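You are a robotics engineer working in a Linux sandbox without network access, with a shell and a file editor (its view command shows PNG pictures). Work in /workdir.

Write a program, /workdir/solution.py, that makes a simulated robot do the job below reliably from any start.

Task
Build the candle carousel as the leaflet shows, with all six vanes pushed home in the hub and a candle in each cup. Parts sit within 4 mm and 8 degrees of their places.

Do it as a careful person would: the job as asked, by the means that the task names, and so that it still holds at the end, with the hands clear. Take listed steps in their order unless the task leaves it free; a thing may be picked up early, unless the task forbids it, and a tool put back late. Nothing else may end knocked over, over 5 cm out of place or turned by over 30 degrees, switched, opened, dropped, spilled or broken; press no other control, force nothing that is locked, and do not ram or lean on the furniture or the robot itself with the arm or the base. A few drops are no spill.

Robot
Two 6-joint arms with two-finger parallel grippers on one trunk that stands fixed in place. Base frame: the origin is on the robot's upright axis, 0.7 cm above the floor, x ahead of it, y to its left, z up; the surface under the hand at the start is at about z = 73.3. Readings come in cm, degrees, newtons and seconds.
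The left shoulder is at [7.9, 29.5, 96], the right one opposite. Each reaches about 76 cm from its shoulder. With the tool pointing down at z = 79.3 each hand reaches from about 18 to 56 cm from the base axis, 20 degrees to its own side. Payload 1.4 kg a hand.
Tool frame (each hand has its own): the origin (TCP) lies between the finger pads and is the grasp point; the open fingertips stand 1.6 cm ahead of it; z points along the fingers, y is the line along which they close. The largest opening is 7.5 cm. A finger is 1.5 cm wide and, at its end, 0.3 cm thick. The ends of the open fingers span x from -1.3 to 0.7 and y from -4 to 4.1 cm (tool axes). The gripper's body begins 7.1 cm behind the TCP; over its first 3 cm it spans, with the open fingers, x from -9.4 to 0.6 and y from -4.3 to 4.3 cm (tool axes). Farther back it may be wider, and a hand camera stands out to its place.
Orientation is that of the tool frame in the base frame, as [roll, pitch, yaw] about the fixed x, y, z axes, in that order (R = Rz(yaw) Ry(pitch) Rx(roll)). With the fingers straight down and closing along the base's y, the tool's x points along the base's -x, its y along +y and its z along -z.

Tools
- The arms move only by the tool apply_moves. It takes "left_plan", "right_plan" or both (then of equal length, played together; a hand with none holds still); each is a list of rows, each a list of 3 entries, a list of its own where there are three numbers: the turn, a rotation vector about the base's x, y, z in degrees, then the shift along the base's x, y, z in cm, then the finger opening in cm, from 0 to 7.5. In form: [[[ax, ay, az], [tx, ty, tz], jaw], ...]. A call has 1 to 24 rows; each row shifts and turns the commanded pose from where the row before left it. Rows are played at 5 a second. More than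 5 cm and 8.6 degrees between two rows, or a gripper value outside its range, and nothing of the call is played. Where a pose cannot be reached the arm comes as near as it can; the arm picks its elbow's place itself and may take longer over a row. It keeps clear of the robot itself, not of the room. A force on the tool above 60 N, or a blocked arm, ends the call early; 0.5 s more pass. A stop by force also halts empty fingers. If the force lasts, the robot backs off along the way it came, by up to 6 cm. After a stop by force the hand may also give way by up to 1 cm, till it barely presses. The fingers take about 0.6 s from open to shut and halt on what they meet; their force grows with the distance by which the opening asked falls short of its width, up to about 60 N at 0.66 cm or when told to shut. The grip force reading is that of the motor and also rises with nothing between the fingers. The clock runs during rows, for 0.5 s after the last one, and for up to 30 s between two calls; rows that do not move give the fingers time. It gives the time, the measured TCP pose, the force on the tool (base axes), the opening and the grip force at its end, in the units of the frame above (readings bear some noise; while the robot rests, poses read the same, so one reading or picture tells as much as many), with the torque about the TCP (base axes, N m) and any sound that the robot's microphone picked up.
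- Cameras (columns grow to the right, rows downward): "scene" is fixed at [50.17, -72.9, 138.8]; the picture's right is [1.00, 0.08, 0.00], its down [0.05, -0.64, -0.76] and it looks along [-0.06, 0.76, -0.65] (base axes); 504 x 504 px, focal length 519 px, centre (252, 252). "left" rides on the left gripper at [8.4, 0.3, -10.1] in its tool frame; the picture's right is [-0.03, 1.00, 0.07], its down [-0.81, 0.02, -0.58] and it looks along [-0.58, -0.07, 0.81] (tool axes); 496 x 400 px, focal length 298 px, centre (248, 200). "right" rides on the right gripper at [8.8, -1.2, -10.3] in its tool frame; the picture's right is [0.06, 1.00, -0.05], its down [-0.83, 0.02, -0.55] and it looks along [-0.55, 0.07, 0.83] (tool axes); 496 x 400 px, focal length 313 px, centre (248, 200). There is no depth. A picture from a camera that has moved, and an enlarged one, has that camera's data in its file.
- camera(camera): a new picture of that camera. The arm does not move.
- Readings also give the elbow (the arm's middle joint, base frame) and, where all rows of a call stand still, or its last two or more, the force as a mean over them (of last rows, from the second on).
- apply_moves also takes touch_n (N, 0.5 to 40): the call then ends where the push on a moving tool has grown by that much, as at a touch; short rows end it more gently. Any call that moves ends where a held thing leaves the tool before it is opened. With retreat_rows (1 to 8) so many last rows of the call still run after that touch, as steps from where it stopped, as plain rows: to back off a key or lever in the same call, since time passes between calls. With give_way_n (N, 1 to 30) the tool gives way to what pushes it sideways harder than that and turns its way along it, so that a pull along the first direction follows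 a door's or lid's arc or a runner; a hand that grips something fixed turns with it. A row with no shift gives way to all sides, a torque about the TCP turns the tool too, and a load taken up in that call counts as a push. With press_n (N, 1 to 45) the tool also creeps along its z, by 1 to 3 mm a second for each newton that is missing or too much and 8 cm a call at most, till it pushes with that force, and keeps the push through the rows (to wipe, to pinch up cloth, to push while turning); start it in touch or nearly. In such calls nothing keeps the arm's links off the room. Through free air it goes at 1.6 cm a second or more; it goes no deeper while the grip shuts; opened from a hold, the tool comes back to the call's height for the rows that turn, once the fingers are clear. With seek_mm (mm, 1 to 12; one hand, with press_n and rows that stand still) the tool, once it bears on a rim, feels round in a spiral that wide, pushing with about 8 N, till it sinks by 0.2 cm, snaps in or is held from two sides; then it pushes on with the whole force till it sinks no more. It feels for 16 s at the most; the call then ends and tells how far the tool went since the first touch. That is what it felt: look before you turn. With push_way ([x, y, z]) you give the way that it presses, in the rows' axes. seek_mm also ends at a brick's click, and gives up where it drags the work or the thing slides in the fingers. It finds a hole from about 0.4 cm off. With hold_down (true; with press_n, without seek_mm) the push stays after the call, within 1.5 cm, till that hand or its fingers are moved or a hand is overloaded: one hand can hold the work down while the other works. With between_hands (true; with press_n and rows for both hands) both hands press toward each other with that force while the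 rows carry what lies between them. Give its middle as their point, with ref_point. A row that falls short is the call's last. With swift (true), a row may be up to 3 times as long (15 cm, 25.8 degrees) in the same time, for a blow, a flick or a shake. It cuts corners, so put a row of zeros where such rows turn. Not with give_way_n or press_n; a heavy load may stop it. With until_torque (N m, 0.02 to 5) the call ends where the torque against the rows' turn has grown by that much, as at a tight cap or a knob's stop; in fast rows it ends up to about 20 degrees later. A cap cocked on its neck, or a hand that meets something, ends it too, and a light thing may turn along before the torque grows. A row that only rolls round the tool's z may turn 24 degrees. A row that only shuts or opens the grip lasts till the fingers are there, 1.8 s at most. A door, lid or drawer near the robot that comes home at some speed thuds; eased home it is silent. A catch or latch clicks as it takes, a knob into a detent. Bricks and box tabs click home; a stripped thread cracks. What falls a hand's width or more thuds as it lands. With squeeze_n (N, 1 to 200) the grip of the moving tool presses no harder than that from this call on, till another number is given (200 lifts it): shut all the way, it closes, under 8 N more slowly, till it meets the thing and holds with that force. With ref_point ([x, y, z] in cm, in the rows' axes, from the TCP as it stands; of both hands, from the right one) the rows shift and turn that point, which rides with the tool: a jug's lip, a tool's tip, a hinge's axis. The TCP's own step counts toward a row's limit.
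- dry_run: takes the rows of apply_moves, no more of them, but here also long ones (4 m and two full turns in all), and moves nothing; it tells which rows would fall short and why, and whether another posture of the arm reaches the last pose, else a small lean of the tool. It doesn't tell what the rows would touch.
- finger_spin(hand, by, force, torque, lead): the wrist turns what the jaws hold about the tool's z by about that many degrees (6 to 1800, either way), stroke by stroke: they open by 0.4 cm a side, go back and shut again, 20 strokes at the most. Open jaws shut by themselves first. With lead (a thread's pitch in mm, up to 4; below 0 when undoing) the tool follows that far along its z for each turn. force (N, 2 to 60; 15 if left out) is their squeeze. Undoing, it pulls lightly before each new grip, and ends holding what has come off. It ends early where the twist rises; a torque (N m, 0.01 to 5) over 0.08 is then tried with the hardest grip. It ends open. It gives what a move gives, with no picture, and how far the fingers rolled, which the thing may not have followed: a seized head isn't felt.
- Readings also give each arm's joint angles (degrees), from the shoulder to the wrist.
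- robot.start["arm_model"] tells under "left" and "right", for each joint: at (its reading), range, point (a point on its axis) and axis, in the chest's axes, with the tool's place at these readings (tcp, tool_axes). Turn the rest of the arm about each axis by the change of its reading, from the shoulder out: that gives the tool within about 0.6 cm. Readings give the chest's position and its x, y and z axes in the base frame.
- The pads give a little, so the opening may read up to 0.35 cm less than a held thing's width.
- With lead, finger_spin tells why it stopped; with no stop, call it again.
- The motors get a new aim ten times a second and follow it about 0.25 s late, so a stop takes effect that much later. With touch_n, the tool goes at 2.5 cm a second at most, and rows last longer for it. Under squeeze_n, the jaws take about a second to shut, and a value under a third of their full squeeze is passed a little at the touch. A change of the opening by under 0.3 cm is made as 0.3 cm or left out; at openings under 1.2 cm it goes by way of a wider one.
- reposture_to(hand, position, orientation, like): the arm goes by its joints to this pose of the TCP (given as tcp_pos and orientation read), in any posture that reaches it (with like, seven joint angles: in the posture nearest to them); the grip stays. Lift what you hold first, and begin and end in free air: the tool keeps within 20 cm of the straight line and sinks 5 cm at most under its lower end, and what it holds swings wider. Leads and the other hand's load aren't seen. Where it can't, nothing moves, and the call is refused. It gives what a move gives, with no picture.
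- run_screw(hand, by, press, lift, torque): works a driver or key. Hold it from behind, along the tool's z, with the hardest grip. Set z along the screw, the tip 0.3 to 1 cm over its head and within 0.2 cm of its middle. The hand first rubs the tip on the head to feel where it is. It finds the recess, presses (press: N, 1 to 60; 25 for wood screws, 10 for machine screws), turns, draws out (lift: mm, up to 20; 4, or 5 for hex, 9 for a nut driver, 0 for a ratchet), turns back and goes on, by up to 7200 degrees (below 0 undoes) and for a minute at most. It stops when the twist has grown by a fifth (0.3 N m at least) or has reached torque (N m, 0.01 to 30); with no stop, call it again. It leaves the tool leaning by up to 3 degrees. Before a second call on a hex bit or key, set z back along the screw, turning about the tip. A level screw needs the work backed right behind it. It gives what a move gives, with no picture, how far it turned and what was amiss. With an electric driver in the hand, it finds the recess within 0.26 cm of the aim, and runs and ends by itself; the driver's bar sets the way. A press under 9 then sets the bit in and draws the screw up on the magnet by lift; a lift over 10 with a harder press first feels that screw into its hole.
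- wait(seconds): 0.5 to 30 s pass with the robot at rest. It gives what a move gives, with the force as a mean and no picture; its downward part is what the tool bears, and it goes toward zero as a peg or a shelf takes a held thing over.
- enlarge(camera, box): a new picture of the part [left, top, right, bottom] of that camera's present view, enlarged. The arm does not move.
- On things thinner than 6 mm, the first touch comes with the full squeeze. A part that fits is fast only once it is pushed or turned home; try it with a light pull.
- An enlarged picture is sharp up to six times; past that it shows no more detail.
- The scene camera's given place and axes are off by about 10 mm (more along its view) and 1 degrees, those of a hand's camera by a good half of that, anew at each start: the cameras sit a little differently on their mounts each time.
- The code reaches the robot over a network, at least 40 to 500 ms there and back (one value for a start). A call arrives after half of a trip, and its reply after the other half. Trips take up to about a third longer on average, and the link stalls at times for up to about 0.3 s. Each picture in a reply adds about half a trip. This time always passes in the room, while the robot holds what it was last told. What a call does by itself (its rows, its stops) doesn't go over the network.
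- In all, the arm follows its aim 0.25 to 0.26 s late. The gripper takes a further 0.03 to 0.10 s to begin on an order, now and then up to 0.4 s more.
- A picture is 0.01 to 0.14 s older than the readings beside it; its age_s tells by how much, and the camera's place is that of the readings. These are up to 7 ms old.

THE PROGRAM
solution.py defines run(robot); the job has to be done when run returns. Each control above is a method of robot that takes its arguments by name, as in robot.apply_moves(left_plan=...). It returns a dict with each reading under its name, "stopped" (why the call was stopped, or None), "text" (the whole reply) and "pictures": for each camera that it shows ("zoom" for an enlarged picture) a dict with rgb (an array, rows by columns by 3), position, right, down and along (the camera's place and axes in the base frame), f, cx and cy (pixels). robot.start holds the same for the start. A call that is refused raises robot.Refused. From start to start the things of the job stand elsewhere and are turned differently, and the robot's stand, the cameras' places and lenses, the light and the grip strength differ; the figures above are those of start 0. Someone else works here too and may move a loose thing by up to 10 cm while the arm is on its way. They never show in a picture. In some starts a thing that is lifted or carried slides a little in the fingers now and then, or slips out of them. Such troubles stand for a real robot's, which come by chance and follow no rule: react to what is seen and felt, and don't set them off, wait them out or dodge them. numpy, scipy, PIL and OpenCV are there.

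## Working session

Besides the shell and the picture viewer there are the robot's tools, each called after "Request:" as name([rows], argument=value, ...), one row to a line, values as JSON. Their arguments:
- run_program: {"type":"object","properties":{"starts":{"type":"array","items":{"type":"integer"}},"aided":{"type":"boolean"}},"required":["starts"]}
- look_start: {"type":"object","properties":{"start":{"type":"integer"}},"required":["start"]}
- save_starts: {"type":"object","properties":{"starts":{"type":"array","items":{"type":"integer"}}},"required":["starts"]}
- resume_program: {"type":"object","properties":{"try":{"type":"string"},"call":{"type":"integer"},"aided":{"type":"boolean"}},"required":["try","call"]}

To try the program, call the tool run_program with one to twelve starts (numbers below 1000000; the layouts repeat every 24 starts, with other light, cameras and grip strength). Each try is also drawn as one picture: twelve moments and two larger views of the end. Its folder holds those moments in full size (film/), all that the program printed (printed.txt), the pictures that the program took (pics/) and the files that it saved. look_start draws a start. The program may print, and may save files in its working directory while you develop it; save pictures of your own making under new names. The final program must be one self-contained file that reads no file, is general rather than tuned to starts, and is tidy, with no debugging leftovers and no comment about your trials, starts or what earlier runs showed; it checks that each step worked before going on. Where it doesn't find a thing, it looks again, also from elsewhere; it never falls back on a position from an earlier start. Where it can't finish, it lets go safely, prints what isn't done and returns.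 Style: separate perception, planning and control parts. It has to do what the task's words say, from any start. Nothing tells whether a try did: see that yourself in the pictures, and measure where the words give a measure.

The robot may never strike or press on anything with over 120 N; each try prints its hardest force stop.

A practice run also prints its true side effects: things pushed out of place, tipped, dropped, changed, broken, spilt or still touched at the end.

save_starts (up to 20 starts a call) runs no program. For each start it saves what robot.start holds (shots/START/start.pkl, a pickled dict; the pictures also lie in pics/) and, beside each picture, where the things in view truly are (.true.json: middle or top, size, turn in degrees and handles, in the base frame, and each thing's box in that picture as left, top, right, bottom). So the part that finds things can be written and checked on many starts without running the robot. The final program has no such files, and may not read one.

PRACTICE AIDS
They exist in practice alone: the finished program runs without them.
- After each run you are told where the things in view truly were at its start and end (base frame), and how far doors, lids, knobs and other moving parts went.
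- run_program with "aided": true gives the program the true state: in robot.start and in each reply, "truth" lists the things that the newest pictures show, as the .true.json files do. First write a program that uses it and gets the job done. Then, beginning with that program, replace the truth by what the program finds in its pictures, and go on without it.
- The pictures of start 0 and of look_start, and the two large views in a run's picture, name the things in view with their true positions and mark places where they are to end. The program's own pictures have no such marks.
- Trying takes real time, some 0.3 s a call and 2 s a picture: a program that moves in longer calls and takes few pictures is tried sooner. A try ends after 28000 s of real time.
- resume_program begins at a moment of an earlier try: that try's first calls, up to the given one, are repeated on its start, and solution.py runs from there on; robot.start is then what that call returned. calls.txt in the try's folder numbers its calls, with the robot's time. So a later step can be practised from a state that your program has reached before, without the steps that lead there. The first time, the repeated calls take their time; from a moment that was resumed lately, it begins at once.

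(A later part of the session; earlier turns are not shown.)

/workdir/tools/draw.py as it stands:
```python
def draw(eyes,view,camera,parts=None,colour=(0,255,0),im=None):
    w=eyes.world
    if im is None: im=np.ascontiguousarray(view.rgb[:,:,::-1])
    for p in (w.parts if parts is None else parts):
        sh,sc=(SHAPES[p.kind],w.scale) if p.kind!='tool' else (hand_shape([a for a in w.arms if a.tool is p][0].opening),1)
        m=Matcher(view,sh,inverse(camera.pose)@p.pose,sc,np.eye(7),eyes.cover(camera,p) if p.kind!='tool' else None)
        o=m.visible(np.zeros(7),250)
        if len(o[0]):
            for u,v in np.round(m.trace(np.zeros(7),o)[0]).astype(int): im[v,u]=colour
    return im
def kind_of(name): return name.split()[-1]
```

```bash
cd /workdir; cat src/h_eyes.py src/i_plan.py
```

```text
def turns(yaws, *tilts):
    return [rot(yaw * Z) @ rot(tilt) for yaw in yaws for tilt in tilts or [0 * Z]]


@dataclass
class Looks:
    """How to search for a kind of part: a point of it, its paint there, and how it may lie."""
    count: int
    least: float
    anchor: tuple
    paint: int
    usual: list
    fallen: list


LOOKS = {
    "base": Looks(1, 0.6, (0, 0, PLATE_TOP), PLAIN, turns(range(-180, 0, 6)), []),
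    "turntable": Looks(1, 0.6, (0, -2.8, 1.5), WHITE, turns(range(0, 360, 25)),
                       turns(range(0, 360, 8), 104 * X, -104 * X)),
    "post": Looks(2, 0.6, (0, 0, 8), RED, turns([0]), turns(range(0, 180, 5), 90 * Y)),
    "hub": Looks(1, 0.7, (1.7, 0, 1.8), RED, turns(range(0, 360, 50)),
                 turns(range(0, 360, 15), -90 * Y, -133 * Y)),
    "bridge": Looks(1, 0.7, (3, 0, 0.6), GREEN, turns(np.arange(0, 360, 8)),
                    turns(np.arange(0, 360, 8), 90 * X)),
    "vane": Looks(6, 0.66, (8, 0, 0), WOOD, turns(range(0, 360, 8), -5 * X, -35 * X), []),
    "candle": Looks(4, 0.88, (0, 0, 2.8), WAX, turns([0]), turns(range(0, 360, 15), 90 * Y)),
}
TABLE_HEIGHT = 73.3  # as told; only the first guess for the cameras
WORK_AREA = block((16, 76), (-58, 66), (TABLE_HEIGHT, TABLE_HEIGHT + 15))
FIT_NOISE = np.diag([0.015, 0.015, 0.05, 0.25, 0.25, 0.15, 0.002])**2


class Eyes:
    """Takes pictures and brings what they show into the world's estimate."""

    def __init__(self, robot, world):
        self.robot, self.world = robot, world
        self.lenses = {name: View(picture) for name, picture in robot.start["pictures"].items()}

    def _enlarged(self, camera, corner, size):
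        box = [int(v) for v in (*corner, *(corner + size))]
        return self.robot.enlarge(camera=camera.kind, box=box)["pictures"]["zoom"]

    def _frame(self, camera, points):
        """Corner and size of the part of a camera's picture that holds the points."""
        lens = self.lenses[camera.kind]
        pixels = np.clip(lens.pixels(apply(inverse(camera.pose), points)), 0, lens.size)
        size = 2 * np.round(lens.size / 2 * np.clip((np.ptp(pixels, axis=0) / lens.size).max(),
                                                    1 / 6, 1))
        corner = np.round((pixels.min(0) + pixels.max(0) - size) / 2)
        return np.clip(corner, 0, lens.size - size), size

    def snap(self, camera, points=None):
        """A picture of all that a camera sees, or enlarged on some points of the room."""
        whole = np.zeros(2), self.lenses[camera.kind].size
        return View(self._enlarged(camera, *(whole if points is None
                                             else self._frame(camera, points))))

    def panorama(self):
        """The fixed camera's view of the work area, joined from four enlarged pictures."""
        camera = self.world.overview
        corner, size = self._frame(camera, WORK_AREA)
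        tiles = [[self._enlarged(camera, corner + size / 2 * (column, row), size / 2)
                  for column in range(2)] for row in range(2)]
        rgb = np.vstack([np.hstack([tile["rgb"] for tile in row]) for row in tiles])
        return View({**tiles[0][0], "rgb": rgb})

    def cover(self, camera, target=None):
        """A test of which points before a camera are hidden by anything but the target."""
        world, into_camera = self.world, inverse(camera.pose)
        bodies = [(*world.model(frame), into_camera @ frame.pose,
                   0.02 if frame.kind != "tool" else 0.1 if frame is camera.parent else 0.25)
                  for frame in world.parts + [arm.tool for arm in world.arms] if frame is not target]
        balls = np.vstack([np.c_[apply(into_camera, centres), radii][radii > 3]
                           for centres, radii in (arm.balls(arm.q, arm.opening) for arm in world.arms
                                                  if camera is not arm.camera)])

        def behind(points, centres, radii):
            along = np.clip(unit(points) @ centres.T, 0, length(points)[:, None])
            return length(along[..., None] * unit(points)[:, None] - centres) < radii

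        def hidden(points):
            covered = behind(points, balls[:, :3], balls[:, 3]).any(1)
            for shape, scale, place, grow in bodies:
                middle = apply(place, [scale * shape.middle])
                near = ~covered & behind(points, middle, scale * shape.radius + grow)[:, 0]
                if near.any():
                    inward = inverse(place)
                    covered[near] = shape.hides(apply(inward, points[near]) / scale,
                                                inward[:3, 3] / scale, grow)
            return covered

        return hidden

    def _matcher(self, view, camera, part):
        shape, scale = self.world.model(part)
        relative, spread = self.world.belief.relation(part, camera)
        return Matcher(view, shape, relative, scale, spread, self.cover(camera, part))

    def _fit(self, view, camera, part):
        fit = self._matcher(view, camera, part).best()
        return fit if fit and fit.support >= 25 else None

    def match(self, view, camera, part, strays=False):
        """True if the view shows the part, False if it should but doesn't, None if it can't."""
        fit = self._fit(view, camera, part)
        if fit is None:
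            return None
        if strays and (fit.merit < 0.7 or fit.surprise > 22) and self.regain(
                view, camera, part, [part.pose], max(fit.merit + 0.12, 0.66)):
            return True
        if fit.merit > 0.5:
            self.world.belief.absorb(part, camera, fit, FIT_NOISE)
        return bool(fit.merit > 0.5)

    def regain(self, view, camera, part, places, least=0.62):
        """Seek a part about other poses in the room, and keep the best one if it is convincing."""
        belief = self.world.belief
        known = part.local, belief.spread

        def attempt(place):
            part.local, belief.spread = inverse(part.parent.pose) @ place, known[1].copy()
            belief.loosen(part, (0.7, 0.7, 0.7, 8, 8, 8) if part.parent.kind == "tool"
                          else resting_doubt(part.kind), apply(part.local, SHAPES[part.kind].middle))
            return self._fit(view, camera, part), part.local, belief.spread

        fit, part.local, belief.spread = max(map(attempt, places),
                                             key=lambda found: found[0].merit if found[0] else 0)
        if fit and fit.merit > least:
            belief.absorb(part, camera, fit, FIT_NOISE)
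            return True
        part.local, belief.spread = known
        return False

    def look(self, camera, *parts, margin=1.5):
        """Take one picture of the parts and tell for each whether it was seen."""
        shown = [self.world.points(part, self._matcher(self.lenses[camera.kind], camera, part)
                                   .visible(np.zeros(7), 100)[0]) for part in parts]
        if max(map(len, shown)) < 25:
            return [None] * len(parts)
        view = self.snap(camera, np.vstack([points + margin * way for points in shown
                                            for way in (X, -X, Y, -Y, Z, -Z)]))
        return [self.match(view, camera, part, part.parent in (camera.parent, self.world.board))
                for part in parts]

    def locate_camera(self, arm, views):
        """Find how the camera sits on the hand, from views of the fingers at several openings."""
        belief = self.world.belief

        def matcher(view, opening):
            relative, spread = belief.relation(arm.tool, arm.camera)
            return Matcher(view, hand_shape(opening), relative, 1.0, spread)

        shifts = block(*[np.arange(-2.7, 2.7, 0.14)] * 3)
        shifts = shifts[length(shifts) < 2.8]
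        score = sum(matcher(view.halved, opening).scores(shifts) for view, opening in views)
        belief.fade(arm.camera, arm.camera.local @ shift(*-shifts[score.argmax()]),
                    (0.3, 0.3, 0.3, 0.5, 0.5, 0.5))
        for view, opening in views:
            fit = matcher(view, opening).best()
            if fit and fit.merit > 0.5:
                belief.absorb(arm.tool, arm.camera, fit, FIT_NOISE)

    def guesses(self, view, camera, kind, rotations, hidden):
        """Poses in the room at which the view roughly shows such a part, the likeliest first."""
        world, looks, shape = self.world, LOOKS[kind], SHAPES[kind]
        eye, axes, scale = camera.pose[:3, 3], camera.pose[:3, :3], world.scale
        floor = world.board.pose[2, 3] if world.board else TABLE_HEIGHT + BOARD_THICKNESS
        rays = view.rays(view.seeds(looks.paint, 1 + (kind in ("base", "vane")), 5)) @ axes.T
        rays, found = rays[unit(rays)[:, 2] < -0.3], []

        @lru_cache
        def cells(height):
            spots = eye + rays * (height - eye[2]) / rays[:, 2:]
            spots = spots[np.all((spots > WORK_AREA[0]) & (spots < WORK_AREA[-1]), 1)]
            spots = spots[~hidden((spots - eye) @ axes)] if len(spots) else spots
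            cell = np.round(spots[:, :2] / (0.3 * (eye[2] - floor))) @ (1, 1000)
            return [spots[cell == key] for key in np.unique(cell)]

        for rotation in rotations:
            anchor = scale * rotation @ looks.anchor
            height = floor + anchor[2] - scale * (shape.corners @ rotation[2]).min()
            for spots in cells(round(height, 1)):
                guess = inverse(camera.pose) @ pose(rotation, spots.mean(0) - anchor)
                score = Matcher(view, shape, guess, scale, np.eye(7)).scores(
                    (spots - spots.mean(0)) @ axes)
                for _ in range(min(looks.count, 3)):
                    best = score.argmax()
                    found.append((score[best], pose(rotation, spots[best] - anchor)))
                    score[length(spots - spots[best]) < 1.5] = 0
        return [place for score, place in sorted(found, key=lambda f: -f[0]) if score > 0.15]

    def search(self, view, camera, kind, rotations, strict=True):
        """Fits of parts of a kind anywhere in a view, the best first."""
        world, shape = self.world, SHAPES[kind]
        hidden = self.cover(camera, world.base)
        root = np.zeros((7, 7))
        root[:6, :6] = carry(np.zeros(3), camera.pose[:3, :3].T) * resting_doubt(kind)
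        root[6, 6] = np.sqrt(world.belief.spread[0, 0])
        tried, fits = [], []
        for place in self.guesses(view.halved, camera, kind, rotations, hidden):
            middle = apply(place, shape.middle)
            if len(tried) < 6 + 4 * LOOKS[kind].count and sum(
                    length(middle - other) < 1.5 for other in tried) < 2:
                tried.append(middle)
                matcher = Matcher(view, shape, inverse(camera.pose) @ place, world.scale,
                                  root @ root.T, hidden)
                fits += filter(None, [matcher.refine(np.zeros(7), (5, 3, 3))])
        return sorted((fit for fit in fits if fit.merit > strict * LOOKS[kind].least),
                      key=lambda fit: -fit.merit)

    def discover(self, view, camera, fallen=False):
        """Add to the world those missing parts that a view shows, and return them."""
        world, known = self.world, len(self.world.parts)
        for kind, looks in LOOKS.items():
            if len(world.of_kind(kind)) == looks.count or not (world.board or kind == "base"):
                continue
            for fit in self.search(view, camera, kind, looks.usual + fallen * looks.fallen):
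                if len(world.of_kind(kind)) < looks.count and self._unexplained(camera, kind, fit):
                    self._enter(kind, camera.pose @ fit.relative)
                    self.match(view, camera, world.parts[-1])
        return world.parts[known:]

    def missing(self):
        return [kind for kind, looks in LOOKS.items() if len(self.world.of_kind(kind)) < looks.count]

    def review(self, camera, seek=True):
        """Check the loose parts against all that a camera sees, and seek the missing ones there."""
        world = self.world
        view = self.panorama() if camera is world.overview else self.snap(camera)
        for part in [world.base] * bool(world.base) + world.loose():
            if self.match(view, camera, part) is False and part is not world.base:
                self.vet(camera, part)
        for part in self.discover(view, camera, fallen=True) if seek else ():
            self.vet(camera, part)

    def vet(self, camera, part):
        """Forget a loose part unless an enlarged picture bears it out."""
        if self.look(camera, part)[0] is False:
            self.world.forget(part)

    def find_in_hand(self, arm, part):
        """Whether a hand's camera sees the part in the fingers, be it swung round in them."""
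        places = [arm.tool.pose @ turn(angle * Y, arm.grasp.pinch) @ part.local
                  for angle in range(-90, 91, 15)]
        places += [part.pose @ shift(*step) for step in 1.8 * np.vstack([np.eye(3), -np.eye(3)])]
        return self.regain(self.snap(arm.camera), arm.camera, part, places)

    def find_turns(self, view, camera):
        """Find how far the turntable and the hub with its vanes have turned in the carousel."""
        world = self.world
        for kind, period in (("turntable", 120), ("hub", 60)):
            for part in [part for part in world.of_kind(kind) if part.parent in world.parts]:
                self.regain(view, camera, part,
                            [part.pose @ turn(angle * Z) for angle in range(-period // 2, period // 2, 10)])
        vanes = [vane for vane in world.of_kind("vane") if vane.parent.kind == "hub"]
        if vanes:
            hub = vanes[0].parent

            def merit(local):
                hub.local = local
                fits = [self._fit(view, camera, vane) for vane in vanes]
                return sum(fit.merit if fit else 0.5 for fit in fits)

            hub.local = max([hub.local @ turn(angle * Z) for angle in range(0, 360, 60)], key=merit)

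    def find_base(self, camera):
        """Whether a camera sees the base, be it in another place."""
        world = self.world
        seen = self.look(camera, world.base)[0]
        if seen is False:
            view = self.snap(camera, world.points(world.base, block((-23, 23), (-23, 23), (0,))))
            places = [camera.pose @ fit.relative
                      for fit in self.search(view, camera, "base", LOOKS["base"].usual, False)[:3]]
            return bool(places) and self.regain(view, camera, world.base, places)
        return seen

    def _unexplained(self, camera, kind, fit):
        """Whether a fit lies on pixels that no known part accounts for."""
        shape = SHAPES[kind]
        inner = self.world.scale * (shape.middle + 0.8 * (shape.cloud[::3] - shape.middle))
        return self.cover(camera, self.world.base)(2 * apply(fit.relative, inner)).mean() < 0.6

    def _enter(self, kind, place):
        world = self.world
        doubt = resting_doubt(kind)
        if world.board is None:
            level_place = pose(rot(heading(place[:3, 0]) * Z), place[:3, 3])
            world.board = world.belief.add(Frame("board", None, level_place),
                                           (5, 5, 1.5, 0.1, 0.1, 5))
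            doubt = (0.3, 0.3, 0.01, 0.01, 0.01, 1)
        part = Frame(kind, world.board, inverse(world.board.pose) @ place)
        world.parts.append(world.belief.add(part, doubt))
        if kind == "base":
            world.base = part


def resting_doubt(kind):
    """How far the pose of a part that lies about may be from a rough guess."""
    tilt = {"vane": 12, "bridge": 8, "base": 0.1}.get(kind, 2)
    return np.array([0.7, 0.7, 0.7, tilt, tilt, 6])


# ----------------------------------------------------------------------------------------
# Planning: clearances, routes, viewpoints and grasps.
# ----------------------------------------------------------------------------------------

class Trouble(Exception):
    """A step did not work out."""


class Space:
    """What one arm, with whatever it holds, has to keep clear of.

    `beside` is the other arm's posture, or None if that arm will make way."""

    def __init__(self, world, arm, opening, beside, without=()):
        self.world, self.arm, self.opening = world, arm, opening
        held, other = world.held_by(arm), world.other(arm)
        clouds = [world.points(part, SHAPES[part.kind].cloud) for part in world.parts
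                  if part is not held and part not in without]
        self.guard = None if beside is None else other.guard(beside)
        if beside is not None:
            centres, radii = other.balls(beside, other.opening)
            clouds += [centres + np.outer(radii, way) for way in unit(block(*[(-1, 0, 1)] * 3))]
        self.tree = cKDTree(np.vstack(clouds))
        self.load = np.zeros((0, 3))
        if held and held not in without:
            self.load = apply(held.local, world.scale * thinned(SHAPES[held.kind].cloud, 0.8))

    def clearance(self, q):
        """Three gaps for each posture: to things, to the table's level and to the other arm."""
        world = self.world
        centres, radii = self.arm.balls(q, self.opening)
        centres = np.concatenate([centres, apply(self.arm.tool_at(q), self.load)], -2)
        radii = np.r_[radii, np.zeros(len(self.load))]
        on_board = apply(inverse(world.board.pose), centres)
        gaps = world.scale * SHAPES["board"].distance(on_board / world.scale) + 0.45 * (radii < 1)
        for which, reach in ((radii < 1.5, 3.5), (radii >= 1.5, 8)):
            gaps[:, which] = np.minimum(gaps[:, which],
                                        self.tree.query(centres[:, which], 1, 0.03, 2, reach)[0])
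        things = ((gaps - radii) * np.where(radii < 1.5, 1, 0.7)).min(1)
        apart = spacing(*self.arm.guard(q), *self.guard) if self.guard else np.full(len(q), 9.0)
        return np.minimum(np.c_[things, (on_board[..., 2] - radii).min(1) / 3.5, apart / 2], 2.3)

    def strain(self, tools, least=0.5):
        """A cost for each tool pose: infinite where it is out of reach or touches something."""
        q = self.arm.joints_for(tools)
        cost, gaps = self.arm.awkwardness(q), np.zeros((len(q), 3))
        lowest = apply(tools, [(-9, 0, -7), self.arm.camera.local[:3, 3]])[..., 2].min(1)
        hopeful = np.isfinite(cost) & (lowest > self.world.board.pose[2, 3])
        if hopeful.any():
            gaps[hopeful] = self.clearance(q[hopeful])
        gaps = np.minimum(gaps[:, 0], gaps[:, 2] + 0.3)
        return np.where(gaps > least, cost + 4 * np.maximum(1.3 - gaps, 0)**2
                        + 20 * np.maximum(0.5 - gaps, 0), np.inf)

    def _waypoints(self, start, goal):
        kinematics, nodes = self.arm.kinematics, [start, goal]
        for share, up, back in itertools.product((0, 1, 0.3, 0.7), (0, 3, 7, 12, 19, 27, 36),
                                                 (0, 4, 10, 18, 28)):
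            q = start + share * (goal - start)
            nodes.append(kinematics.solve(shift(*up * Z - back * level(q[0])) @ kinematics.forward(q)))
        low, high = kinematics.limits.T
        return np.vstack([nodes[:2], np.clip(nodes[2:], low + (4, 4, 20, 4, 4, 4), high - 4)])

    def route(self, goal, margin=2.0):
        """Postures that lead from the present one to the goal, away from all things."""
        if self.arm.room(goal) < 0:
            raise Trouble(f"the {self.arm.side} arm does not reach")
        nodes = self._waypoints(self.arm.q, goal)
        ends = self.clearance(nodes[:2])

        def passable(q):
            ramp = ends - 0.15 * abs(ends) - 0.25 + 0.1 * travel(q[:, None] - nodes[:2])[..., None]
            return np.all(self.clearance(q) > np.minimum(ramp.min(1), margin), 1)

        usable = passable(nodes) | (np.arange(len(nodes)) < 2)
        cost = (travel(nodes[:, None] - nodes) + 2) * np.outer(usable, usable)
        checked = set()
        for _ in range(600):
            before = dijkstra(cost, indices=1, return_predecessors=True)[1]
            if before[0] < 0:
                break
            way = [0]
            while way[-1] != 1:
                way.append(before[way[-1]])
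            for a, b in set(zip(way, way[1:])) - checked:
                checked.add((a, b))
                if not all(passable(np.linspace(nodes[a], nodes[b], int(cost[a, b] / step) + 3)[1:-1])
                           .all() for step in (6, 1)):
                    cost[[a, b]] *= 1.03
                    cost[:, [a, b]] *= 1.03
                    cost[a, b] = cost[b, a] = 0
            if cost[way[:-1], way[1:]].all():
                return nodes[way[1:]]
        if margin > 0.5:
            return self.route(goal, margin / 2.2)
        raise Trouble(f"the {self.arm.side} arm finds no free way")


def travel(change):
    """Roughly how far the hand moves when the joints change by so much."""
    change = np.asarray(change)
    return length(np.concatenate([change[..., [0, 4, 5]] * (0.8, 0.35, 0.2),
                                  np.cumsum(change[..., 1:4], -1) * 0.45], -1))


def viewpoint(world, arm, target, aside, elevation, distance):
    """A free posture from which the hand's camera sees the target about as asked, or None."""
    changes = block((0, -15, 15, -35, 35), (0, -10, 10, -22, 22), (0, -5, 5, 11, 18))
    tools = []
    for yaw, down, far in changes + (arm.bearing(target) + aside, elevation, distance):
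        sight = pointing(target, yaw, 90 - down)[:3, 2]
        tools.append(pointing(target - far * sight, yaw, 66 - down) @ shift(*-arm.camera.local[:3, 3]))
    space = Space(world, arm, 7.5, world.other(arm).q)
    cost = space.strain(np.array(tools), 2.0) + length(changes / (15, 10, 5))
    return arm.joints_for(tools[cost.argmin()]) if np.isfinite(cost.min()) else None


def parked(arm):
    return arm.kinematics.solve(pointing((26, 55 * arm.outward, 106), 50 * arm.outward, 25))


def crowded(world, arm, q):
    """Whether the other arm stands in the way of any of some postures."""
    other = world.other(arm)
    return (np.any(spacing(*arm.guard(q), *other.guard(other.q)) < 4)
            or np.any(spacing(*arm.balls(q, 7.5), *other.balls(other.q, other.opening)) < 3))
```

```bash
cd /workdir; cat src/i_tasks.py src/j_drive.py
```

```text
def spins(axis, step):
    return np.array([turn(angle * axis) for angle in range(0, 360, step)])


# The turns of a part that leave it just as well in its seat.
ROUND = spins(Z, 12)
SYMMETRIES = {"turntable": ROUND, "candle": ROUND, "post": ROUND, "hub": ROUND,
              "bridge": spins(Z, 180), "vane": spins(X, 180)}


@dataclass(eq=False)
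class Seat:
    """Where a part belongs, at unit size: its pose on the host, how deep it goes in, and the
    way in, in the part's axes."""
    kind: str
    host: str
    local: np.ndarray
    depth: float
    way: np.ndarray
    part: Frame = None
    done: bool = False

    def home(self, world):
        host = world.of_kind(self.host)[0]
        return host.pose @ pose(self.local[:3, :3], world.scale * self.local[:3, 3])

    def direction(self, world):
        return self.home(world)[:3, :3] @ self.way

    def nearest(self, world, place):
        """Of the equally good poses in the seat, the one turned least from the given pose."""
        symmetries = SYMMETRIES[self.kind]
        homes = self.home(world) @ symmetries
        home = homes[length(rotvec(inverse(homes) @ place)).argmin()]
        return home @ turn(rotvec(inverse(home) @ place) * Z) if symmetries is ROUND else home

    def errors(self, world, part):
        """How far a part is short of home, how far beside the way in, and how far askew."""
        error, way = gap(part.pose, self.nearest(world, part.pose)), self.direction(world)
        return np.array([error[:3] @ way, length(np.cross(error[:3], way)), length(error[3:])])

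    def engages(self, world, part):
        return np.all(np.abs(self.errors(world, part)) < (min(self.depth, 1.3) - 0.45, 0.4, 8))

    def holds(self, world, part):
        return np.all(np.abs(self.errors(world, part)) < (0.3, 0.35, 6))


def leaflet():
    """The seats in the order of the leaflet."""
    foot = PLATE_TOP - POST_SHOULDERS[0]
    return [
        Seat("turntable", "base", shift(z=TURNTABLE_REST), PIN_TOP - TURNTABLE_REST, -Z),
        *(Seat("candle", "base", shift(*cup + CUP_FLOOR * Z), CUP_TOP - CUP_FLOOR, -Z)
          for cup in CUPS[[3, 1, 2, 0]]),
        *(Seat("post", "base", shift(x, 0, foot), POST_SHOULDERS[0], -Z)
          for x in (POST_SPACING, -POST_SPACING)),
        Seat("bridge", "base", shift(z=foot + POST_SHOULDERS[1]), 5.5, -Z),
        Seat("hub", "turntable", shift(z=SHAFT_TOP - HUB_BORE), HUB_BORE, -Z),
        *(Seat("vane", "hub", side @ shift(HUB_FLAT - TENON, 0, HUB_THICKNESS / 2), TENON, -X)
          for side in spins(Z, 60)),
    ]


@dataclass(eq=False)
class Hold:
    """A way to pinch a part: the spot, the width there, how far the fingertips may reach past it,
    and the tool's least, best and greatest tilt. Unless `facing` turns it, the tool comes from
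    above and closes along y. A hold with `sides` of its own is not fit for seating the part."""
    spot: tuple
    width: float
    depths: tuple
    tilts: tuple
    cost: float = 0.0
    facing: np.ndarray = None
    sides: np.ndarray = None

    def grasps(self, kind, scale):
        least, best, most = self.tilts
        for depth, tilt in itertools.product(self.depths, range(least, most + 1, 5)):
            pinch = np.array([0.1 - 0.36 * depth, 0, 1.68 - 0.93 * depth])
            local = (pose(self.facing, scale * np.array(self.spot)) @ pointing(0, 0, tilt)
                     @ shift(*-pinch))
            cost = self.cost + min(((tilt - best) / 30)**2, abs(tilt - best) / 30)
            sides = SYMMETRIES[kind] if self.sides is None else self.sides
            yield Grasp(self, sides @ local, pinch, scale * self.width,
                        cost + 4 * (max(self.depths) - depth))


@dataclass(eq=False)
class Grasp:
    """The tool's pose in a part's frame (a stack of poses until one is chosen), the pinched point
    of the tool, and the width there."""
    hold: Hold
    local: np.ndarray
    pinch: np.ndarray
    width: float
    cost: float

    @property
    def opening(self):
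        return min(self.width + 2.2, 7.5)


LOW = (0.2, 0.45, 0.9)
HOLDS = {
    "turntable": [Hold((0, 0, 15), 0.56, (1.2,), (-10, 20, 90)),
                  Hold((0, 0, 9), 1.44, (1.2,), (-110, 20, 110), 1)],
    "candle": [Hold((0, 0, 3.3), 1.74, (0.6, 1.2), (-60, 20, 70)),
               Hold((0, 0, 1), 1.74, (0.6,), (90, 180, 270), sides=ROUND)],
    "post": [Hold((0, 0, 13), 1.64, (1.2,), (-10, 20, 90)),
             Hold((0, 0, 8), 1.6, (0.6, 1.2), (-100, 20, 100), 2)],
    "bridge": [*(Hold((x, 0, 0.55), 2.49, LOW[:2], (-10, 20, 45), cost)
                 for x, cost in ((0, 0), (-3.5, 1), (3.5, 2))),
               *(Hold((x, -0.4, 0.55), 1.15, (1.2,), (-20, 10, 40), 0, rot(90 * X) @ rot(yaw * Z))
                 for x in (-3.3, 3.3) for yaw in (0, 180))],
    "hub": [Hold((0, 0, 3.83), 1.56, (0.7,), (-100, 20, 100)),
            Hold((0, 0, 1.13), 5, (1.2,), (-180, 180, 180), 1, rot(30 * Z), spins(Z, 60))],
    "vane": [Hold((9.05, 0, 0), 0.12, (1.2,), (10, 15, 20), 0, rot(117 * X) @ rot(90 * Y)),
             *(Hold((x, 0, 0), 1.25, LOW, (-15, 5, 25), cost + abs(x - 2.75), rot(yaw * Z),
                    spins(X, 15)) for x in (2.75, 1.8, 3.3) for yaw, cost in ((180, 0), (0, 0.5)))],
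}
# The mounted hub is steadied by two of its flats, between the vanes and near their plane.
STEADYING = Hold(1.05 * level(210) + 1.58 * Z, 5, (0.3,), (65, 65, 65), 0, rot(30 * Z), spins(Z, 60))
RELAY_COST = 4.0


def staleness(world, tools):
    """A cost for tool poses like those that were already tried in vain for the present step."""
    cost = np.zeros(len(tools))
    for tried in world.tried:
        change = inverse(tried) @ tools
        cost += 2 * np.exp(-(length(change[:, :3, 3]) / 4)**2 - (length(rotvec(change)) / 25)**2)
    return cost


def plan_picks(world, part, bound):
    """Ways to pick a part up (cost, arm and grasp), while their holds cost less than `bound()`."""
    spaces = lru_cache(lambda arm, opening: Space(world, arm, opening, None))
    for arm in world.arms:
        if part is world.held_by(arm):
            yield 0.0, arm, replace(arm.grasp, local=inverse(part.local))
            return
    for grasp in sorted(all_grasps(world, part.kind), key=lambda g: g.cost):
        for arm in world.arms * int(grasp.cost < bound()):
            tools = part.pose @ grasp.local
            cost = 12 * tools[:, 2, 1]**2 + arm.awkwardness(arm.joints_for(shift(z=5) @ tools)) / 4
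            cost[cost > 3] = np.inf
            if np.isfinite(cost).any():
                cost[cost <= 3] += spaces(arm, grasp.opening).strain(tools[cost <= 3], 0.2)
            if np.isfinite(cost).any():
                cost += staleness(world, tools)
                yield grasp.cost + cost.min(), arm, replace(grasp, local=grasp.local[cost.argmin()])


def all_grasps(world, kind):
    return [grasp for hold in HOLDS[kind] for grasp in hold.grasps(kind, world.scale)]


def plan_home(world, arm, part, grasp, seat):
    """The cost of seating a part from above with a grasp, and the part's best pose in the seat."""
    space = Space(world, arm, grasp.width + 1.2, None, [part])
    homes = seat.home(world) @ SYMMETRIES[part.kind]
    tools, cost = homes @ grasp.local, np.zeros(len(homes))
    for stage in (shift(z=seat.depth + 1.5) @ tools, tools, tools @ shift(z=-4)):
        usable = np.isfinite(cost)
        if usable.any():
            cost[usable] = np.maximum(cost[usable], 1.5 * space.strain(stage[usable]))
    return cost.min(), homes[(cost + staleness(world, tools)).argmin()]


@dataclass
class Station:
    """Tool poses for pushing a vane in: where its hand waits, and where the other holds the hub;
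    and the heading of the socket between them."""
    standby: np.ndarray
    steady: np.ndarray
    facing: float


def plan_station(world, arm, grasp):
    """The cost of pushing a vane home with a grasp, and the station at which both arms' joints
    give least under that push."""
    holder, centre = world.other(arm), world.of_kind("hub")[0].pose[:3, 3]
    steadying = next(STEADYING.grasps("hub", world.scale)).local[0 if arm.outward < 0 else -1]
    socket = world.scale * np.array([HUB_FLAT, 0, HUB_THICKNESS / 2])
    best = np.inf, None
    for facing, twin in itertools.product(arm.outward * np.arange(90, 166, 5), SYMMETRIES["vane"]):
        hub = pose(rot(facing * Z), centre)
        pushing, steady = hub @ shift(*socket) @ twin @ grasp.local, hub @ steadying
        standby, cost = shift(*4 * level(facing) + 5 * Z) @ pushing, 0.0
        for each, tool in ((arm, pushing), (arm, standby), (holder, steady)):
            q = each.joints_for(tool)
            give = deflection(each, q, apply(inverse(tool) @ hub, socket), 40 * level(facing))
            cost += each.awkwardness(q) / 2 + (np.abs(give).max() / 20)**4
        cost += 0.3 * (pushing[2, 0] < 0)
        if cost < best[0]:
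            best = cost, Station(standby, steady, facing)
    return best


def plan_stroke(world, holder, station, seats):
    """The grasp on the hub and the turn toward the station that bring one of the seats round to
    it, or else nearer; and that seat, if any."""
    hub, grasp = world.of_kind("hub")[0], next(STEADYING.grasps("hub", world.scale))
    strokes = []
    for local in grasp.local:
        angle = wrap(heading(station.steady[:3, 1]) - heading((hub.pose @ local)[:3, 1]))
        if -14 < -holder.outward * angle < 76:
            come = [seat for seat in seats
                    if abs(wrap(heading(-seat.direction(world)) + angle - station.facing)) < 20]
            strokes.append((replace(grasp, local=local), angle, next(iter(come), None)))
    return min(strokes, key=lambda stroke: abs(stroke[1]) if stroke[2] else 360 - abs(stroke[1]))


def plan_meeting(world, giver, part, given, grasp):
    """Where one hand, holding a part as `given`, can pass it to the other: the giver's posture and
    the taker's grasp, or None."""
    taker, height = world.other(giver), world.board.pose[2, 3]
    sides = grasp.local[::len(grasp.local) // 10 + 1]
    own, other = giver.hand(given.opening), taker.hand(grasp.opening)
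    sides = sides[spacing(apply(given.local, own[:, :3]), own[:, 3],
                          apply(sides, other[:, :3]), other[:, 3]) > 0.5]
    if not len(sides):
        return None
    places = np.array([shift(*at) for at in block((28, 36, 44), range(-24, 25, 12), (13, 22, 32))])
    tools = np.vstack(places[:, None] @ [
        pointing(height * Z, -giver.outward * yaw, tilt) @ turn(spin * Z)
        for yaw, tilt, spin in block(range(0, 121, 30), (15, 35, 55, 80), range(0, 360, 20))])
    q = giver.joints_for(tools)
    tools, q = tools[giver.room(q) > 10], q[giver.room(q) > 10]
    p, back = (taker.joints_for(tools[:, None] @ inverse(given.local) @ sides @ shift(z=-step))
               for step in (0, 5))
    cost = giver.awkwardness(q) + travel(q - giver.q) / 40 + (tools[:, 2, 3] - height) / 15
    cost = (cost + staleness(world, tools))[:, None] + np.maximum(taker.awkwardness(p), taker.awkwardness(back))
    cost += travel(p - taker.q) / 40
    order = np.argsort(cost.ravel())[:min(np.isfinite(cost).sum(), 1500)]
    i, k = np.unravel_index(order, cost.shape)
    apart = np.flatnonzero(spacing(*giver.guard(q[i]), *taker.guard(p[i, k])) > 3.5)
    spaces = Space(world, giver, given.opening, None), Space(world, taker, grasp.opening, None, [part])
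    for n in apart[:300]:
        postures = q[i[n], None], np.array([p[i[n], k[n]], back[i[n], k[n]]])
        if all(space.clearance(some).min() > 2 for space, some in zip(spaces, postures)):
            return q[i[n]], replace(grasp, local=sides[k[n]])
    return None


@dataclass
class Fetch:
    """Which hand takes which part how, and the grasps with which the other is to take it over."""
    cost: float = np.inf
    part: Frame = None
    arm: Arm = None
    grasp: Grasp = None
    relay: Grasp = None


def plan_fetch(world, parts, seat):
    """The cheapest way to get one of the parts into a hand that can seat it."""
    def seating(arm, part, grasp):
        if seat.kind == "vane":
            return plan_station(world, arm, grasp)[0]
        return plan_home(world, arm, part, grasp, seat)[0]

    @lru_cache
    def ending(arm, hold):
        return min(((grasp.cost + seating(arm, parts[0], replace(grasp, local=grasp.local[0])), grasp)
                    for grasp in hold.grasps(seat.kind, world.scale) if grasp.cost < 3),
                   key=lambda option: option[0])

    def bound():
        return min(best.cost, min((pick[0] for pick in picks.values()), default=np.inf)
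                   + RELAY_COST * (seat.kind != "vane"))

    best, picks = Fetch(), {}
    for part in parts:
        for cost, arm, grasp in plan_picks(world, part, bound):
            if cost < picks.get((part, arm, grasp.hold), (np.inf,))[0]:
                picks[part, arm, grasp.hold] = cost, grasp
            if grasp.hold.sides is None and cost < best.cost:
                best = min(best, Fetch(cost + seating(arm, part, grasp), part, arm, grasp),
                           key=lambda fetch: fetch.cost)
    for (part, arm, _), (cost, grasp) in sorted(picks.items(), key=lambda item: item[1][0]):
        for hold in HOLDS[seat.kind]:
            if hold.sides is None and part is not seat.part and cost + RELAY_COST < best.cost:
                more, relay = ending(world.other(arm), hold)
                if (cost + RELAY_COST + more < best.cost
                        and plan_meeting(world, arm, part, grasp, relay)):
                    best = Fetch(cost + RELAY_COST + more, part, arm, grasp, relay)
    if best.part is None:
        raise Trouble(f"there is no way to grasp a {seat.kind}")
    return best


def plan_rest(world, arm, part):
    """A tool pose that lays a held part on a free place of the board."""
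    tools, costs = [], []
    for yaw, lean in block(range(0, 360, 30), (0, -25, -45, 90)):
        rotation = rot(yaw * Z) @ rot((lean + 90 * (part.kind == "post")) * Y)
        height = 0.1 - world.scale * (SHAPES[part.kind].corners @ rotation[2]).min()
        for twin, spot in itertools.product(SYMMETRIES[part.kind][::len(SYMMETRIES[part.kind]) // 8 + 1],
                                            block((-32, -24, -16, 16, 24, 32), (-12, -4), (height,))):
            tools.append(world.board.pose @ pose(rotation, spot) @ twin @ inverse(part.local))
            costs.append(abs(lean) / 5)
    costs += Space(world, arm, arm.opening + 1.5, None).strain(np.array(tools), 0.3)
    if not np.isfinite(costs.min()):
        raise Trouble(f"there is no place to put the {part.kind} down")
    return tools[costs.argmin()]


# ----------------------------------------------------------------------------------------
# Control: the joints are springs with friction, so all commands are worked out per joint.
# ----------------------------------------------------------------------------------------

FRICTION = np.array([0.25, 1.15, 0.85, 0.85, 0.6, 0.55])  # degrees by which a joint trails
FINEST = np.array([0.25, 0.25, 0.25, 0.07, 0.07, 0.15])  # the least step worth trying
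FLEX = 0.075  # the share of a joint's lead by which its link bends besides
MOST_LEAD = 24.0  # beyond this, the robot takes the arm for blocked


def eased(count):
    """Shares of a way, up to the whole, that start and end gently."""
    return (1 - np.cos(np.linspace(0, np.pi, count + 1)[1:])) / 2


class Servo:
    """Commands one arm and keeps track of how far its joints trail the command."""

    def __init__(self, robot, world, arm):
        self.robot, self.world, self.arm = robot, world, arm
        self.sent = arm.kinematics.forward(arm.q)
        self.jaw = 7.5
        self.lead = np.array([-FRICTION, FRICTION])  # going down, going up

    @property
    def slack(self):
        """The lead at which the joints push neither way."""
        return self.lead.mean(0)

    def lead_for(self, direction):
        return self.slack + direction * (self.lead[1] - self.lead[0]) / 2

    def rows(self, commands):
        low, high = self.arm.kinematics.limits.T
        rows = []
        for q in np.clip(commands, low + (0.5, 0.5, 8, 0.5, 0.5, 0.5), high - 0.5):
            step = gap(self.sent, self.arm.kinematics.forward(q))
            step /= max(1, length(step[:3]) / 4.9, length(step[3:]) / 8.5)
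            self.sent = nudge(self.sent, step)
            rows.append([step[3:].tolist(), step[:3].tolist(), float(self.jaw)])
        return rows

    def play(self, commands, partner=None, **options):
        """Send joint commands; `partner` is the other servo with as many commands of its own."""
        plans = [(self, commands)] + [partner] * bool(partner)
        for first in range(0, len(commands), 24):
            rows = {f"{servo.arm.side}_plan": servo.rows(plan[first:first + 24])
                    for servo, plan in plans}
            reply = self.robot.apply_moves(**rows, **options)
            stopped = reply["stopped"] or "out of reach" in reply["text"]
            for arm in self.world.arms:
                arm.flex = arm.flex * (not stopped)
                arm.read(reply)
            if stopped:
                for servo, _ in plans:
                    servo.sent = servo.arm.kinematics.forward(servo.arm.q + servo.slack)
                raise Trouble(f"the {self.arm.side} arm was stopped on its way")

    def grip(self, opening, **options):
        self.jaw = opening
        self.play([self.arm.q + self.slack] * 4, **options)

    def glide(self, postures, pace=3.0):
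        """Move through free air by way of the postures, at most `pace` cm in a row."""
        path = [self.arm.q]
        for q in postures:
            change = q - path[-1]
            count = max(travel(change) / pace, length([change[1:4].sum(), *change[[0, 4, 5]]]) / 6)
            path += list(path[-1] + np.outer(eased(int(1.4 * count) + 1), change))
        self.follow(path[1:])
        for joint in np.flatnonzero(np.abs(change) > 1.2):
            self.lead[int(change[joint] > 0), joint] += 0.3 * np.clip((q - self.arm.q)[joint], -2, 2)

    def follow(self, path):
        """Pass through one posture in each row."""
        trailing, commands = self.arm.q, []
        for q in (*path, path[-1], path[-1]):
            trailing = np.clip(trailing, q - 0.1, q + 0.1)
            commands.append(q + self.lead_for((q - trailing) / 0.1))
        self.play(commands + [path[-1] + self.slack])

    def straight(self, tool, pace=1.0):
        """Move the tool to a nearby pose."""
        self.glide([self.arm.joints_for(tool)], pace)

    def jacobian(self, point):
        return self.arm.kinematics.jacobian(self.arm.q + self.arm.linkage.offsets, point)

    def steer(self, goal, point, weights, tries=10):
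        """Tap the joints along until the weighted error of a point of the tool is under one."""
        boost = np.ones(6)
        for _ in range(tries):
            error = weights @ gap(self.arm.tool.pose @ shift(*point), goal @ shift(*point))
            if length(error) < 1:
                return True
            slopes, used = weights @ self.jacobian(point), np.ones(6)
            for _ in range(3):
                a = slopes * used
                change = np.linalg.solve(a.T @ a + np.diag((4 * FINEST)**2), a.T @ error)
                used = np.abs(change) > FINEST
            if not used.any() or boost.max() > 1.9:
                return not used.any()
            before, way = self.arm.q, np.sign(change) * used
            tap = before + 1.5 * change * used + self.lead_for(1.15 * boost * way)
            self.play([tap, tap, before + change * used + self.slack])
            share = (self.arm.q - before)[used] / change[used]
            boost[used] *= 1 + 0.15 * np.clip(1 - share, -1.5, 1)
        return False

    def strength(self, point, way):
        """The greatest force that a point of the tool can exert in a direction."""
        return MOST_LEAD / np.abs(deflection(self.arm, self.arm.q, point, way)).max()

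    def pushing(self, tool, point, force, shake, rows=8):
        """Commands that aim at a pose and bear on it with a force, shaking off the friction."""
        load = deflection(self.arm, self.arm.q, point, force)
        self.arm.flex = FLEX * load
        start = self.arm.kinematics.solve(self.sent)
        end = self.arm.joints_for(tool) + self.arm.flex + load + self.slack
        k = np.arange(1, rows + 1)[:, None]
        wobble = np.sin(np.radians(90 * k + np.array([45, 45, 225, 135, 45, 135]))) * 2**0.5
        ramp = np.minimum(k / (0.6 * rows), 1)
        return [*(start + (end - start) * ramp + shake * FRICTION * wobble), end]
```

```bash
cd /workdir; cat tools/dev.py tools/mock.py tools/common.py tools/watchdog.py tools/sub.py; ls runs | tail -20; df -h . | tail -1; du -sh runs
```

```text
# dev harness: exec'd after the sources inside module 'sol'
import pickle, time, os, sys, traceback
np.set_printoptions(precision=2,suppress=True,linewidth=220)
exec(open('/workdir/tools/draw.py').read())
LOG=open('log.txt','w',buffering=1); T0=time.time(); os.makedirs('o',exist_ok=True); os.makedirs('ck',exist_ok=True)
class G: dump=0.62; fit=None; n=0; truth=None; last=None; view=None; job=None; wait=0; saved=0; width={}; mock=None
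def log(*a): print('%d %ds'%(G.n,time.time()-T0),*a,file=LOG)
class Proxy:
    def __init__(s,r): s.__dict__['r']=r
    def __reduce__(s): return (getproxy,())
    def __getattr__(s,k):
        v=getattr(s.r,k)
        if k in('start','Refused'): return v
        def f(**kw):
            t=time.time(); r=v(**kw); G.n+=1; G.wait+=time.time()-t
            if r.get('truth'): G.truth=r['truth']
            if k=='apply_moves':
                G.last=r
                extra=[l for l in r['text'].split('\n') if l and not l.startswith(('time','left_','right_','chest','left joints','right joints'))]
                if extra or r['stopped']: log('  TEXT',r['stopped'],extra)
            return r
        return f
def getproxy(): return G.proxy
def hook(cls,name):
    def deco(f):
        old=getattr(cls,name) if isinstance(cls,type) else cls[name]
        new=lambda *a,**k: f(old,*a,**k)
        setattr(cls,name,new) if isinstance(cls,type) else cls.__setitem__(name,new)
    return deco
def flush():
    if G.view: cv2.imwrite('o/%04d_%s.jpg'%tuple(G.view[:2]),G.view[3],[1,88]); G.view=None
@hook(Matcher,'best')
def _(old,s,*a,**k):
    G.fit=old(s,*a,**k); G.prior=s.relative; return G.fit
@hook(Eyes,'match')
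def _(old,s,view,cam,part,*a,**k):
    pk=None if G.mock else pickle.dumps((s.world,cam,part)); G.fit=None
    r=old(s,view,cam,part,*a,**k); f=G.fit
    if f and f.support>=25 and (f.merit<G.dump and (part.kind=='tool' or f.relative[2,3]<30)): pickle.dump((pk,dict(png=cv2.imencode('.png',view.rgb)[1],f=view.f,cx=view.centre[0]+.5,cy=view.centre[1]+.5)),open('ck/m%04d_%s.pkl'%(G.n,part.kind),'wb'))
    if not G.view or G.view[2] is not view: flush(); G.view=[G.n,cam.kind,view,np.ascontiguousarray(view.rgb[:,:,::-1])]
    draw(s,view,cam,[part],(0,255,0) if r else (255,0,255),G.view[3])
    if f: log('    see',cam.kind,part.kind,r,'q%.2f n%d s%.0f'%(f.quality,f.support,f.surprise),gap(G.prior,f.relative))
    return r
@hook(Eyes,'discover')
def _(old,s,view,cam,*a,**k):
    pickle.dump((s.world,dict(rgb=view.rgb,f=view.f,cx=view.centre[0]+.5,cy=view.centre[1]+.5),cam,a,k),open('ck/disc%04d.pkl'%G.n,'wb'))
    r=old(s,view,cam,*a,**k); log('discover',cam.kind,len(s.world.parts),'missing',[k for k in LOOKS for _ in range(LOOKS[k].count-len(s.world.of_kind(k)))]); return r
@hook(Eyes,'locate_camera')
def _(old,s,arm,views):
    m=arm.camera.local; r=old(s,arm,views); log('mount',arm.side,gap(m,arm.camera.local),'q%.2f'%G.fit.quality); return r
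@hook(Servo,'steer')
def _(old,s,goal,point,w,*a,**k):
    e=lambda: gap(s.arm.tool.pose@shift(*point),goal@shift(*point)); e0=e(); n=G.n; r=old(s,goal,point,w,*a,**k)
    log('   steer',G.n-n,r,'%.1f->%.1f'%(length(w@e0),length(w@e())),e()); return r
@hook(Servo,'glide')
def _(old,s,qs,*a,**k):
    r=old(s,qs,*a,**k); log('   glide',s.arm.side,len(qs),s.arm.tool.pose[:3,3],'q',s.arm.q.round(),'err',qs[-1]-s.arm.q); return r
@hook(Servo,'grip')
def _(old,s,o,**k):
    r=old(s,o,**k); log('   grip',round(o,2),s.arm.opening,G.last[s.arm.side+'_grasp_force']); return r
@hook(Hands,'close_on')
def _(old,s,arm,part,g,*a,**k):
    G.width[arm]=g.width; T=part.pose@g.local; log(' TAKE',arm.side,part.kind,s.world.middle(part),'cost %.1f'%g.cost,'tilt %.0f'%angle_between(T[:3,2],-Z),'yaw %.0f'%(heading(T[:3,1])-90),np.array(g.hold.spot),g.pinch); return old(s,arm,part,g,*a,**k)
@hook(globals(),'plan_fetch')
def _(old,*a):
    t=time.time(); r=old(*a); log(' PLAN %.1f'%r.cost,r.arm.side,'relay',r.relay and r.relay.hold.spot,'%.1fs'%(time.time()-t)); return r
@hook(Eyes,'regain')
def _(old,s,view,cam,part,*a,**k):
    f=G.fit; p=part.pose; r=old(s,view,cam,part,*a,**k); log('    regain',cam.kind,part.kind,r,'from %.2f'%f.merit if f else '',gap(p,part.pose) if r else ''); G.fit=G.fit if r else f; return r
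@hook(World,'forget')
def _(old,s,part):
    log('  FORGET',part.kind,s.middle(part)); return old(s,part)
@hook(Job,'step')
def _(old,s):
    seat=s.next_seat(); checkpoint(s,'before '+(seat.kind if seat else 'end'))
    try: return old(s)
    except Trouble as t: log('TROUBLE',t,[f.name for f in traceback.extract_tb(t.__traceback__) if f.name!='_']); raise
@hook(Job,'take_stock')
def _(old,s,thorough):
    checkpoint(s,'stock')
    try: return old(s,thorough)
    except Trouble as t: log('TROUBLE',t,[f.name for f in traceback.extract_tb(t.__traceback__) if f.name!='_']); raise
def whole(robot,resume=None,stock=False):
    j=begin(robot,resume)
    if not resume: j.wake(); j.survey(); truth_check(j)
    if stock: j.take_stock(False)
    j.build(); j.withdraw(); u=[s.kind for s in j.seats if not s.done]; log('RESULT',u or 'built'); print(u or 'built')
def report(s,what,part,h):
    log('  *',part.kind,what,gap(h,part.pose),'base',s.world.base.local[:2,3],'F',G.last['left_ft_force'],G.last['right_ft_force'])
Hands.report=report
Frame.astray=False; Arm.flex=np.zeros(6); Arm.grasp=None; Job.vane_force=8
def checkpoint(job,tag,extra=None):
    if G.mock: return log('CHECKPOINT',tag)
    for e in job.eyes.lenses.values(): e.__dict__.pop('halved',None)
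    lenses=job.eyes.lenses; job.eyes.lenses={k:dict(rgb=v.rgb,f=v.f,cx=v.centre[0]+.5,cy=v.centre[1]+.5) for k,v in lenses.items()}
    pickle.dump((job,extra),open('ck/%04d.pkl'%G.n,'wb')); job.eyes.lenses=lenses; log('CHECKPOINT',tag,'scale %.4f'%job.world.scale)
def truth_check(job):
    out=[]
    for p in job.world.parts:
        c=[np.array(x['centre'])-job.world.middle(p) for x in G.truth or [] if kind_of(x['name'])==p.kind]
        if c: out.append('%s%s'%(p.kind[:2],min(c,key=length).round(1)))
    log('truth-est',' '.join(out))
def begin(robot,resume=None):
    G.proxy=Proxy(robot)
    if resume:
        G.job,extra=pickle.load(open('/workdir/runs/%s/ck/%04d.pkl'%resume,'rb')); G.n=resume[1]
        G.job.eyes.lenses={k:View(v) for k,v in G.job.eyes.lenses.items()}; G.extra=extra
        for a in G.job.world.arms: a.outward=np.sign(a.kinematics.shoulder[1])
        G.job.world.__dict__.setdefault('tried',[])
        G.last={'left_ft_force':0,'right_ft_force':0}
    else: G.job=Job(G.proxy)
    return G.job
def devrun(robot):
    try: experiment(robot)
    except Exception: log(traceback.format_exc()); print(traceback.format_exc()[-300:])
    flush(); log('END cpu %.0f wait %.0f'%(time.process_time(),G.wait))
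# offline smoke test: perfect kinematic robot, perception always "sees" the estimate. usage: mock.py build/sol.py
import sys,types,os,numpy as np
os.makedirs('/tmp/mock',exist_ok=True); os.chdir('/tmp/mock')
m=types.ModuleType('sol'); sys.modules['sol']=m; f=sys.argv[1]
exec(compile(open(f).read(),f,'exec'),m.__dict__)
class Mock:
    class Refused(Exception): pass
    rows=0; pics=0; T={}
    def dry_run(s,**k): return {'text':'every row is in reach'}
    def camera(s,**k): return {'truth':[{'name':'x'}]}
    def apply_moves(s,**k):
        j=m.G.job; r={'text':'','stopped':None}; Mock.rows+=len(k.get('left_plan') or k['right_plan'])+4
        for a in j.world.arms:
            q,o=a.q,a.opening; sv=j.servos[a]
            if a.side+'_plan' in k:
                T=s.T.get(a.side,a.kinematics.forward(a.q+sv.slack))
                c=a.kinematics.solve(sv.sent)-sv.slack-a.flex/m.FLEX; q=c; o=k[a.side+'_plan'][-1][2]
                if o==0: o=m.G.width.get(a,1)
            r[a.side+'_joint angles']=np.insert(q*a.SIGNS[a.side]+(0,0,0,0,90,0),2,0); r[a.side+'_grip_width']=o; r[a.side+'_ft_force']=[0,0,0]; r[a.side+'_grasp_force']=0
        return r
def snap(*a,**k): Mock.pics+=1; return 1
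m.Eyes.snap=snap; m.Eyes.match=lambda *a,**k: True; m.Eyes.discover=lambda *a,**k: None; m.Eyes.panorama=snap
m.G.mock=Mock; m.devrun(Mock()); print('rows',Mock.rows,'pics',Mock.pics)
import glob,sys,pickle,json,time
for _f in sorted(glob.glob('/workdir/src/*.py')): exec(compile(open(_f).read(),_f,'exec'))
sys.path.insert(0,'/workdir/tools'); from mont import mont
np.set_printoptions(precision=2,suppress=True,linewidth=200)
exec(open('/workdir/tools/draw.py').read())

import types
_m=types.ModuleType('sol'); _m.__dict__.update(globals()); _m.getproxy=lambda: None; sys.modules['sol']=_m
def load(run,call=None):
    f='/workdir/runs/%s/ck/%04d.pkl'%(run,call) if call is not None else sorted(glob.glob('/workdir/runs/%s/ck/0*.pkl'%run))[0]
    j=pickle.load(open(f,'rb'))[0]; j.eyes.lenses={k:View(v) for k,v in j.eyes.lenses.items()}; return j
def loadm(f):
    pk,v=pickle.load(open(f,'rb')); w,cam,part=pickle.loads(pk); v['rgb']=cv2.imdecode(v['png'],1); e=Eyes.__new__(Eyes); e.world=w
    return e,View(v),cam,part
import os as _os, threading as _th, time as _time, faulthandler as _fh
def _watch(limit):
    _time.sleep(limit); _fh.dump_traceback(open('watchdog.txt','w')); _os._exit(3)
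_th.Thread(target=_watch,args=(WATCH,),daemon=True).start()
def sub(p,a,b,n=1):
    p='/workdir/'+p; s=open(p).read(); assert a in s,(p,a); open(p,'w').write(s.replace(a,b) if n==0 else s.replace(a,b,n))
def cut(p,a,b,new):
    """replace from marker a up to (not including) marker b (None = end)"""
    p='/workdir/'+p; s=open(p).read(); i=s.index(a); k=len(s) if b is None else s.index(b,i); open(p,'w').write(s[:i]+new+s[k:])
010_start7
011_start2
011_start7
012_start7
013_start7
014_start7
015_start5
015_start7
015_start8
016_start5
017_start5
018_start5
019_start5
020_start5
021_start5
022_start5
023_start5
024_start5
025_start5
026_start5
/dev/vda        252G  2.1G   80G   3% /
563M	runs
```

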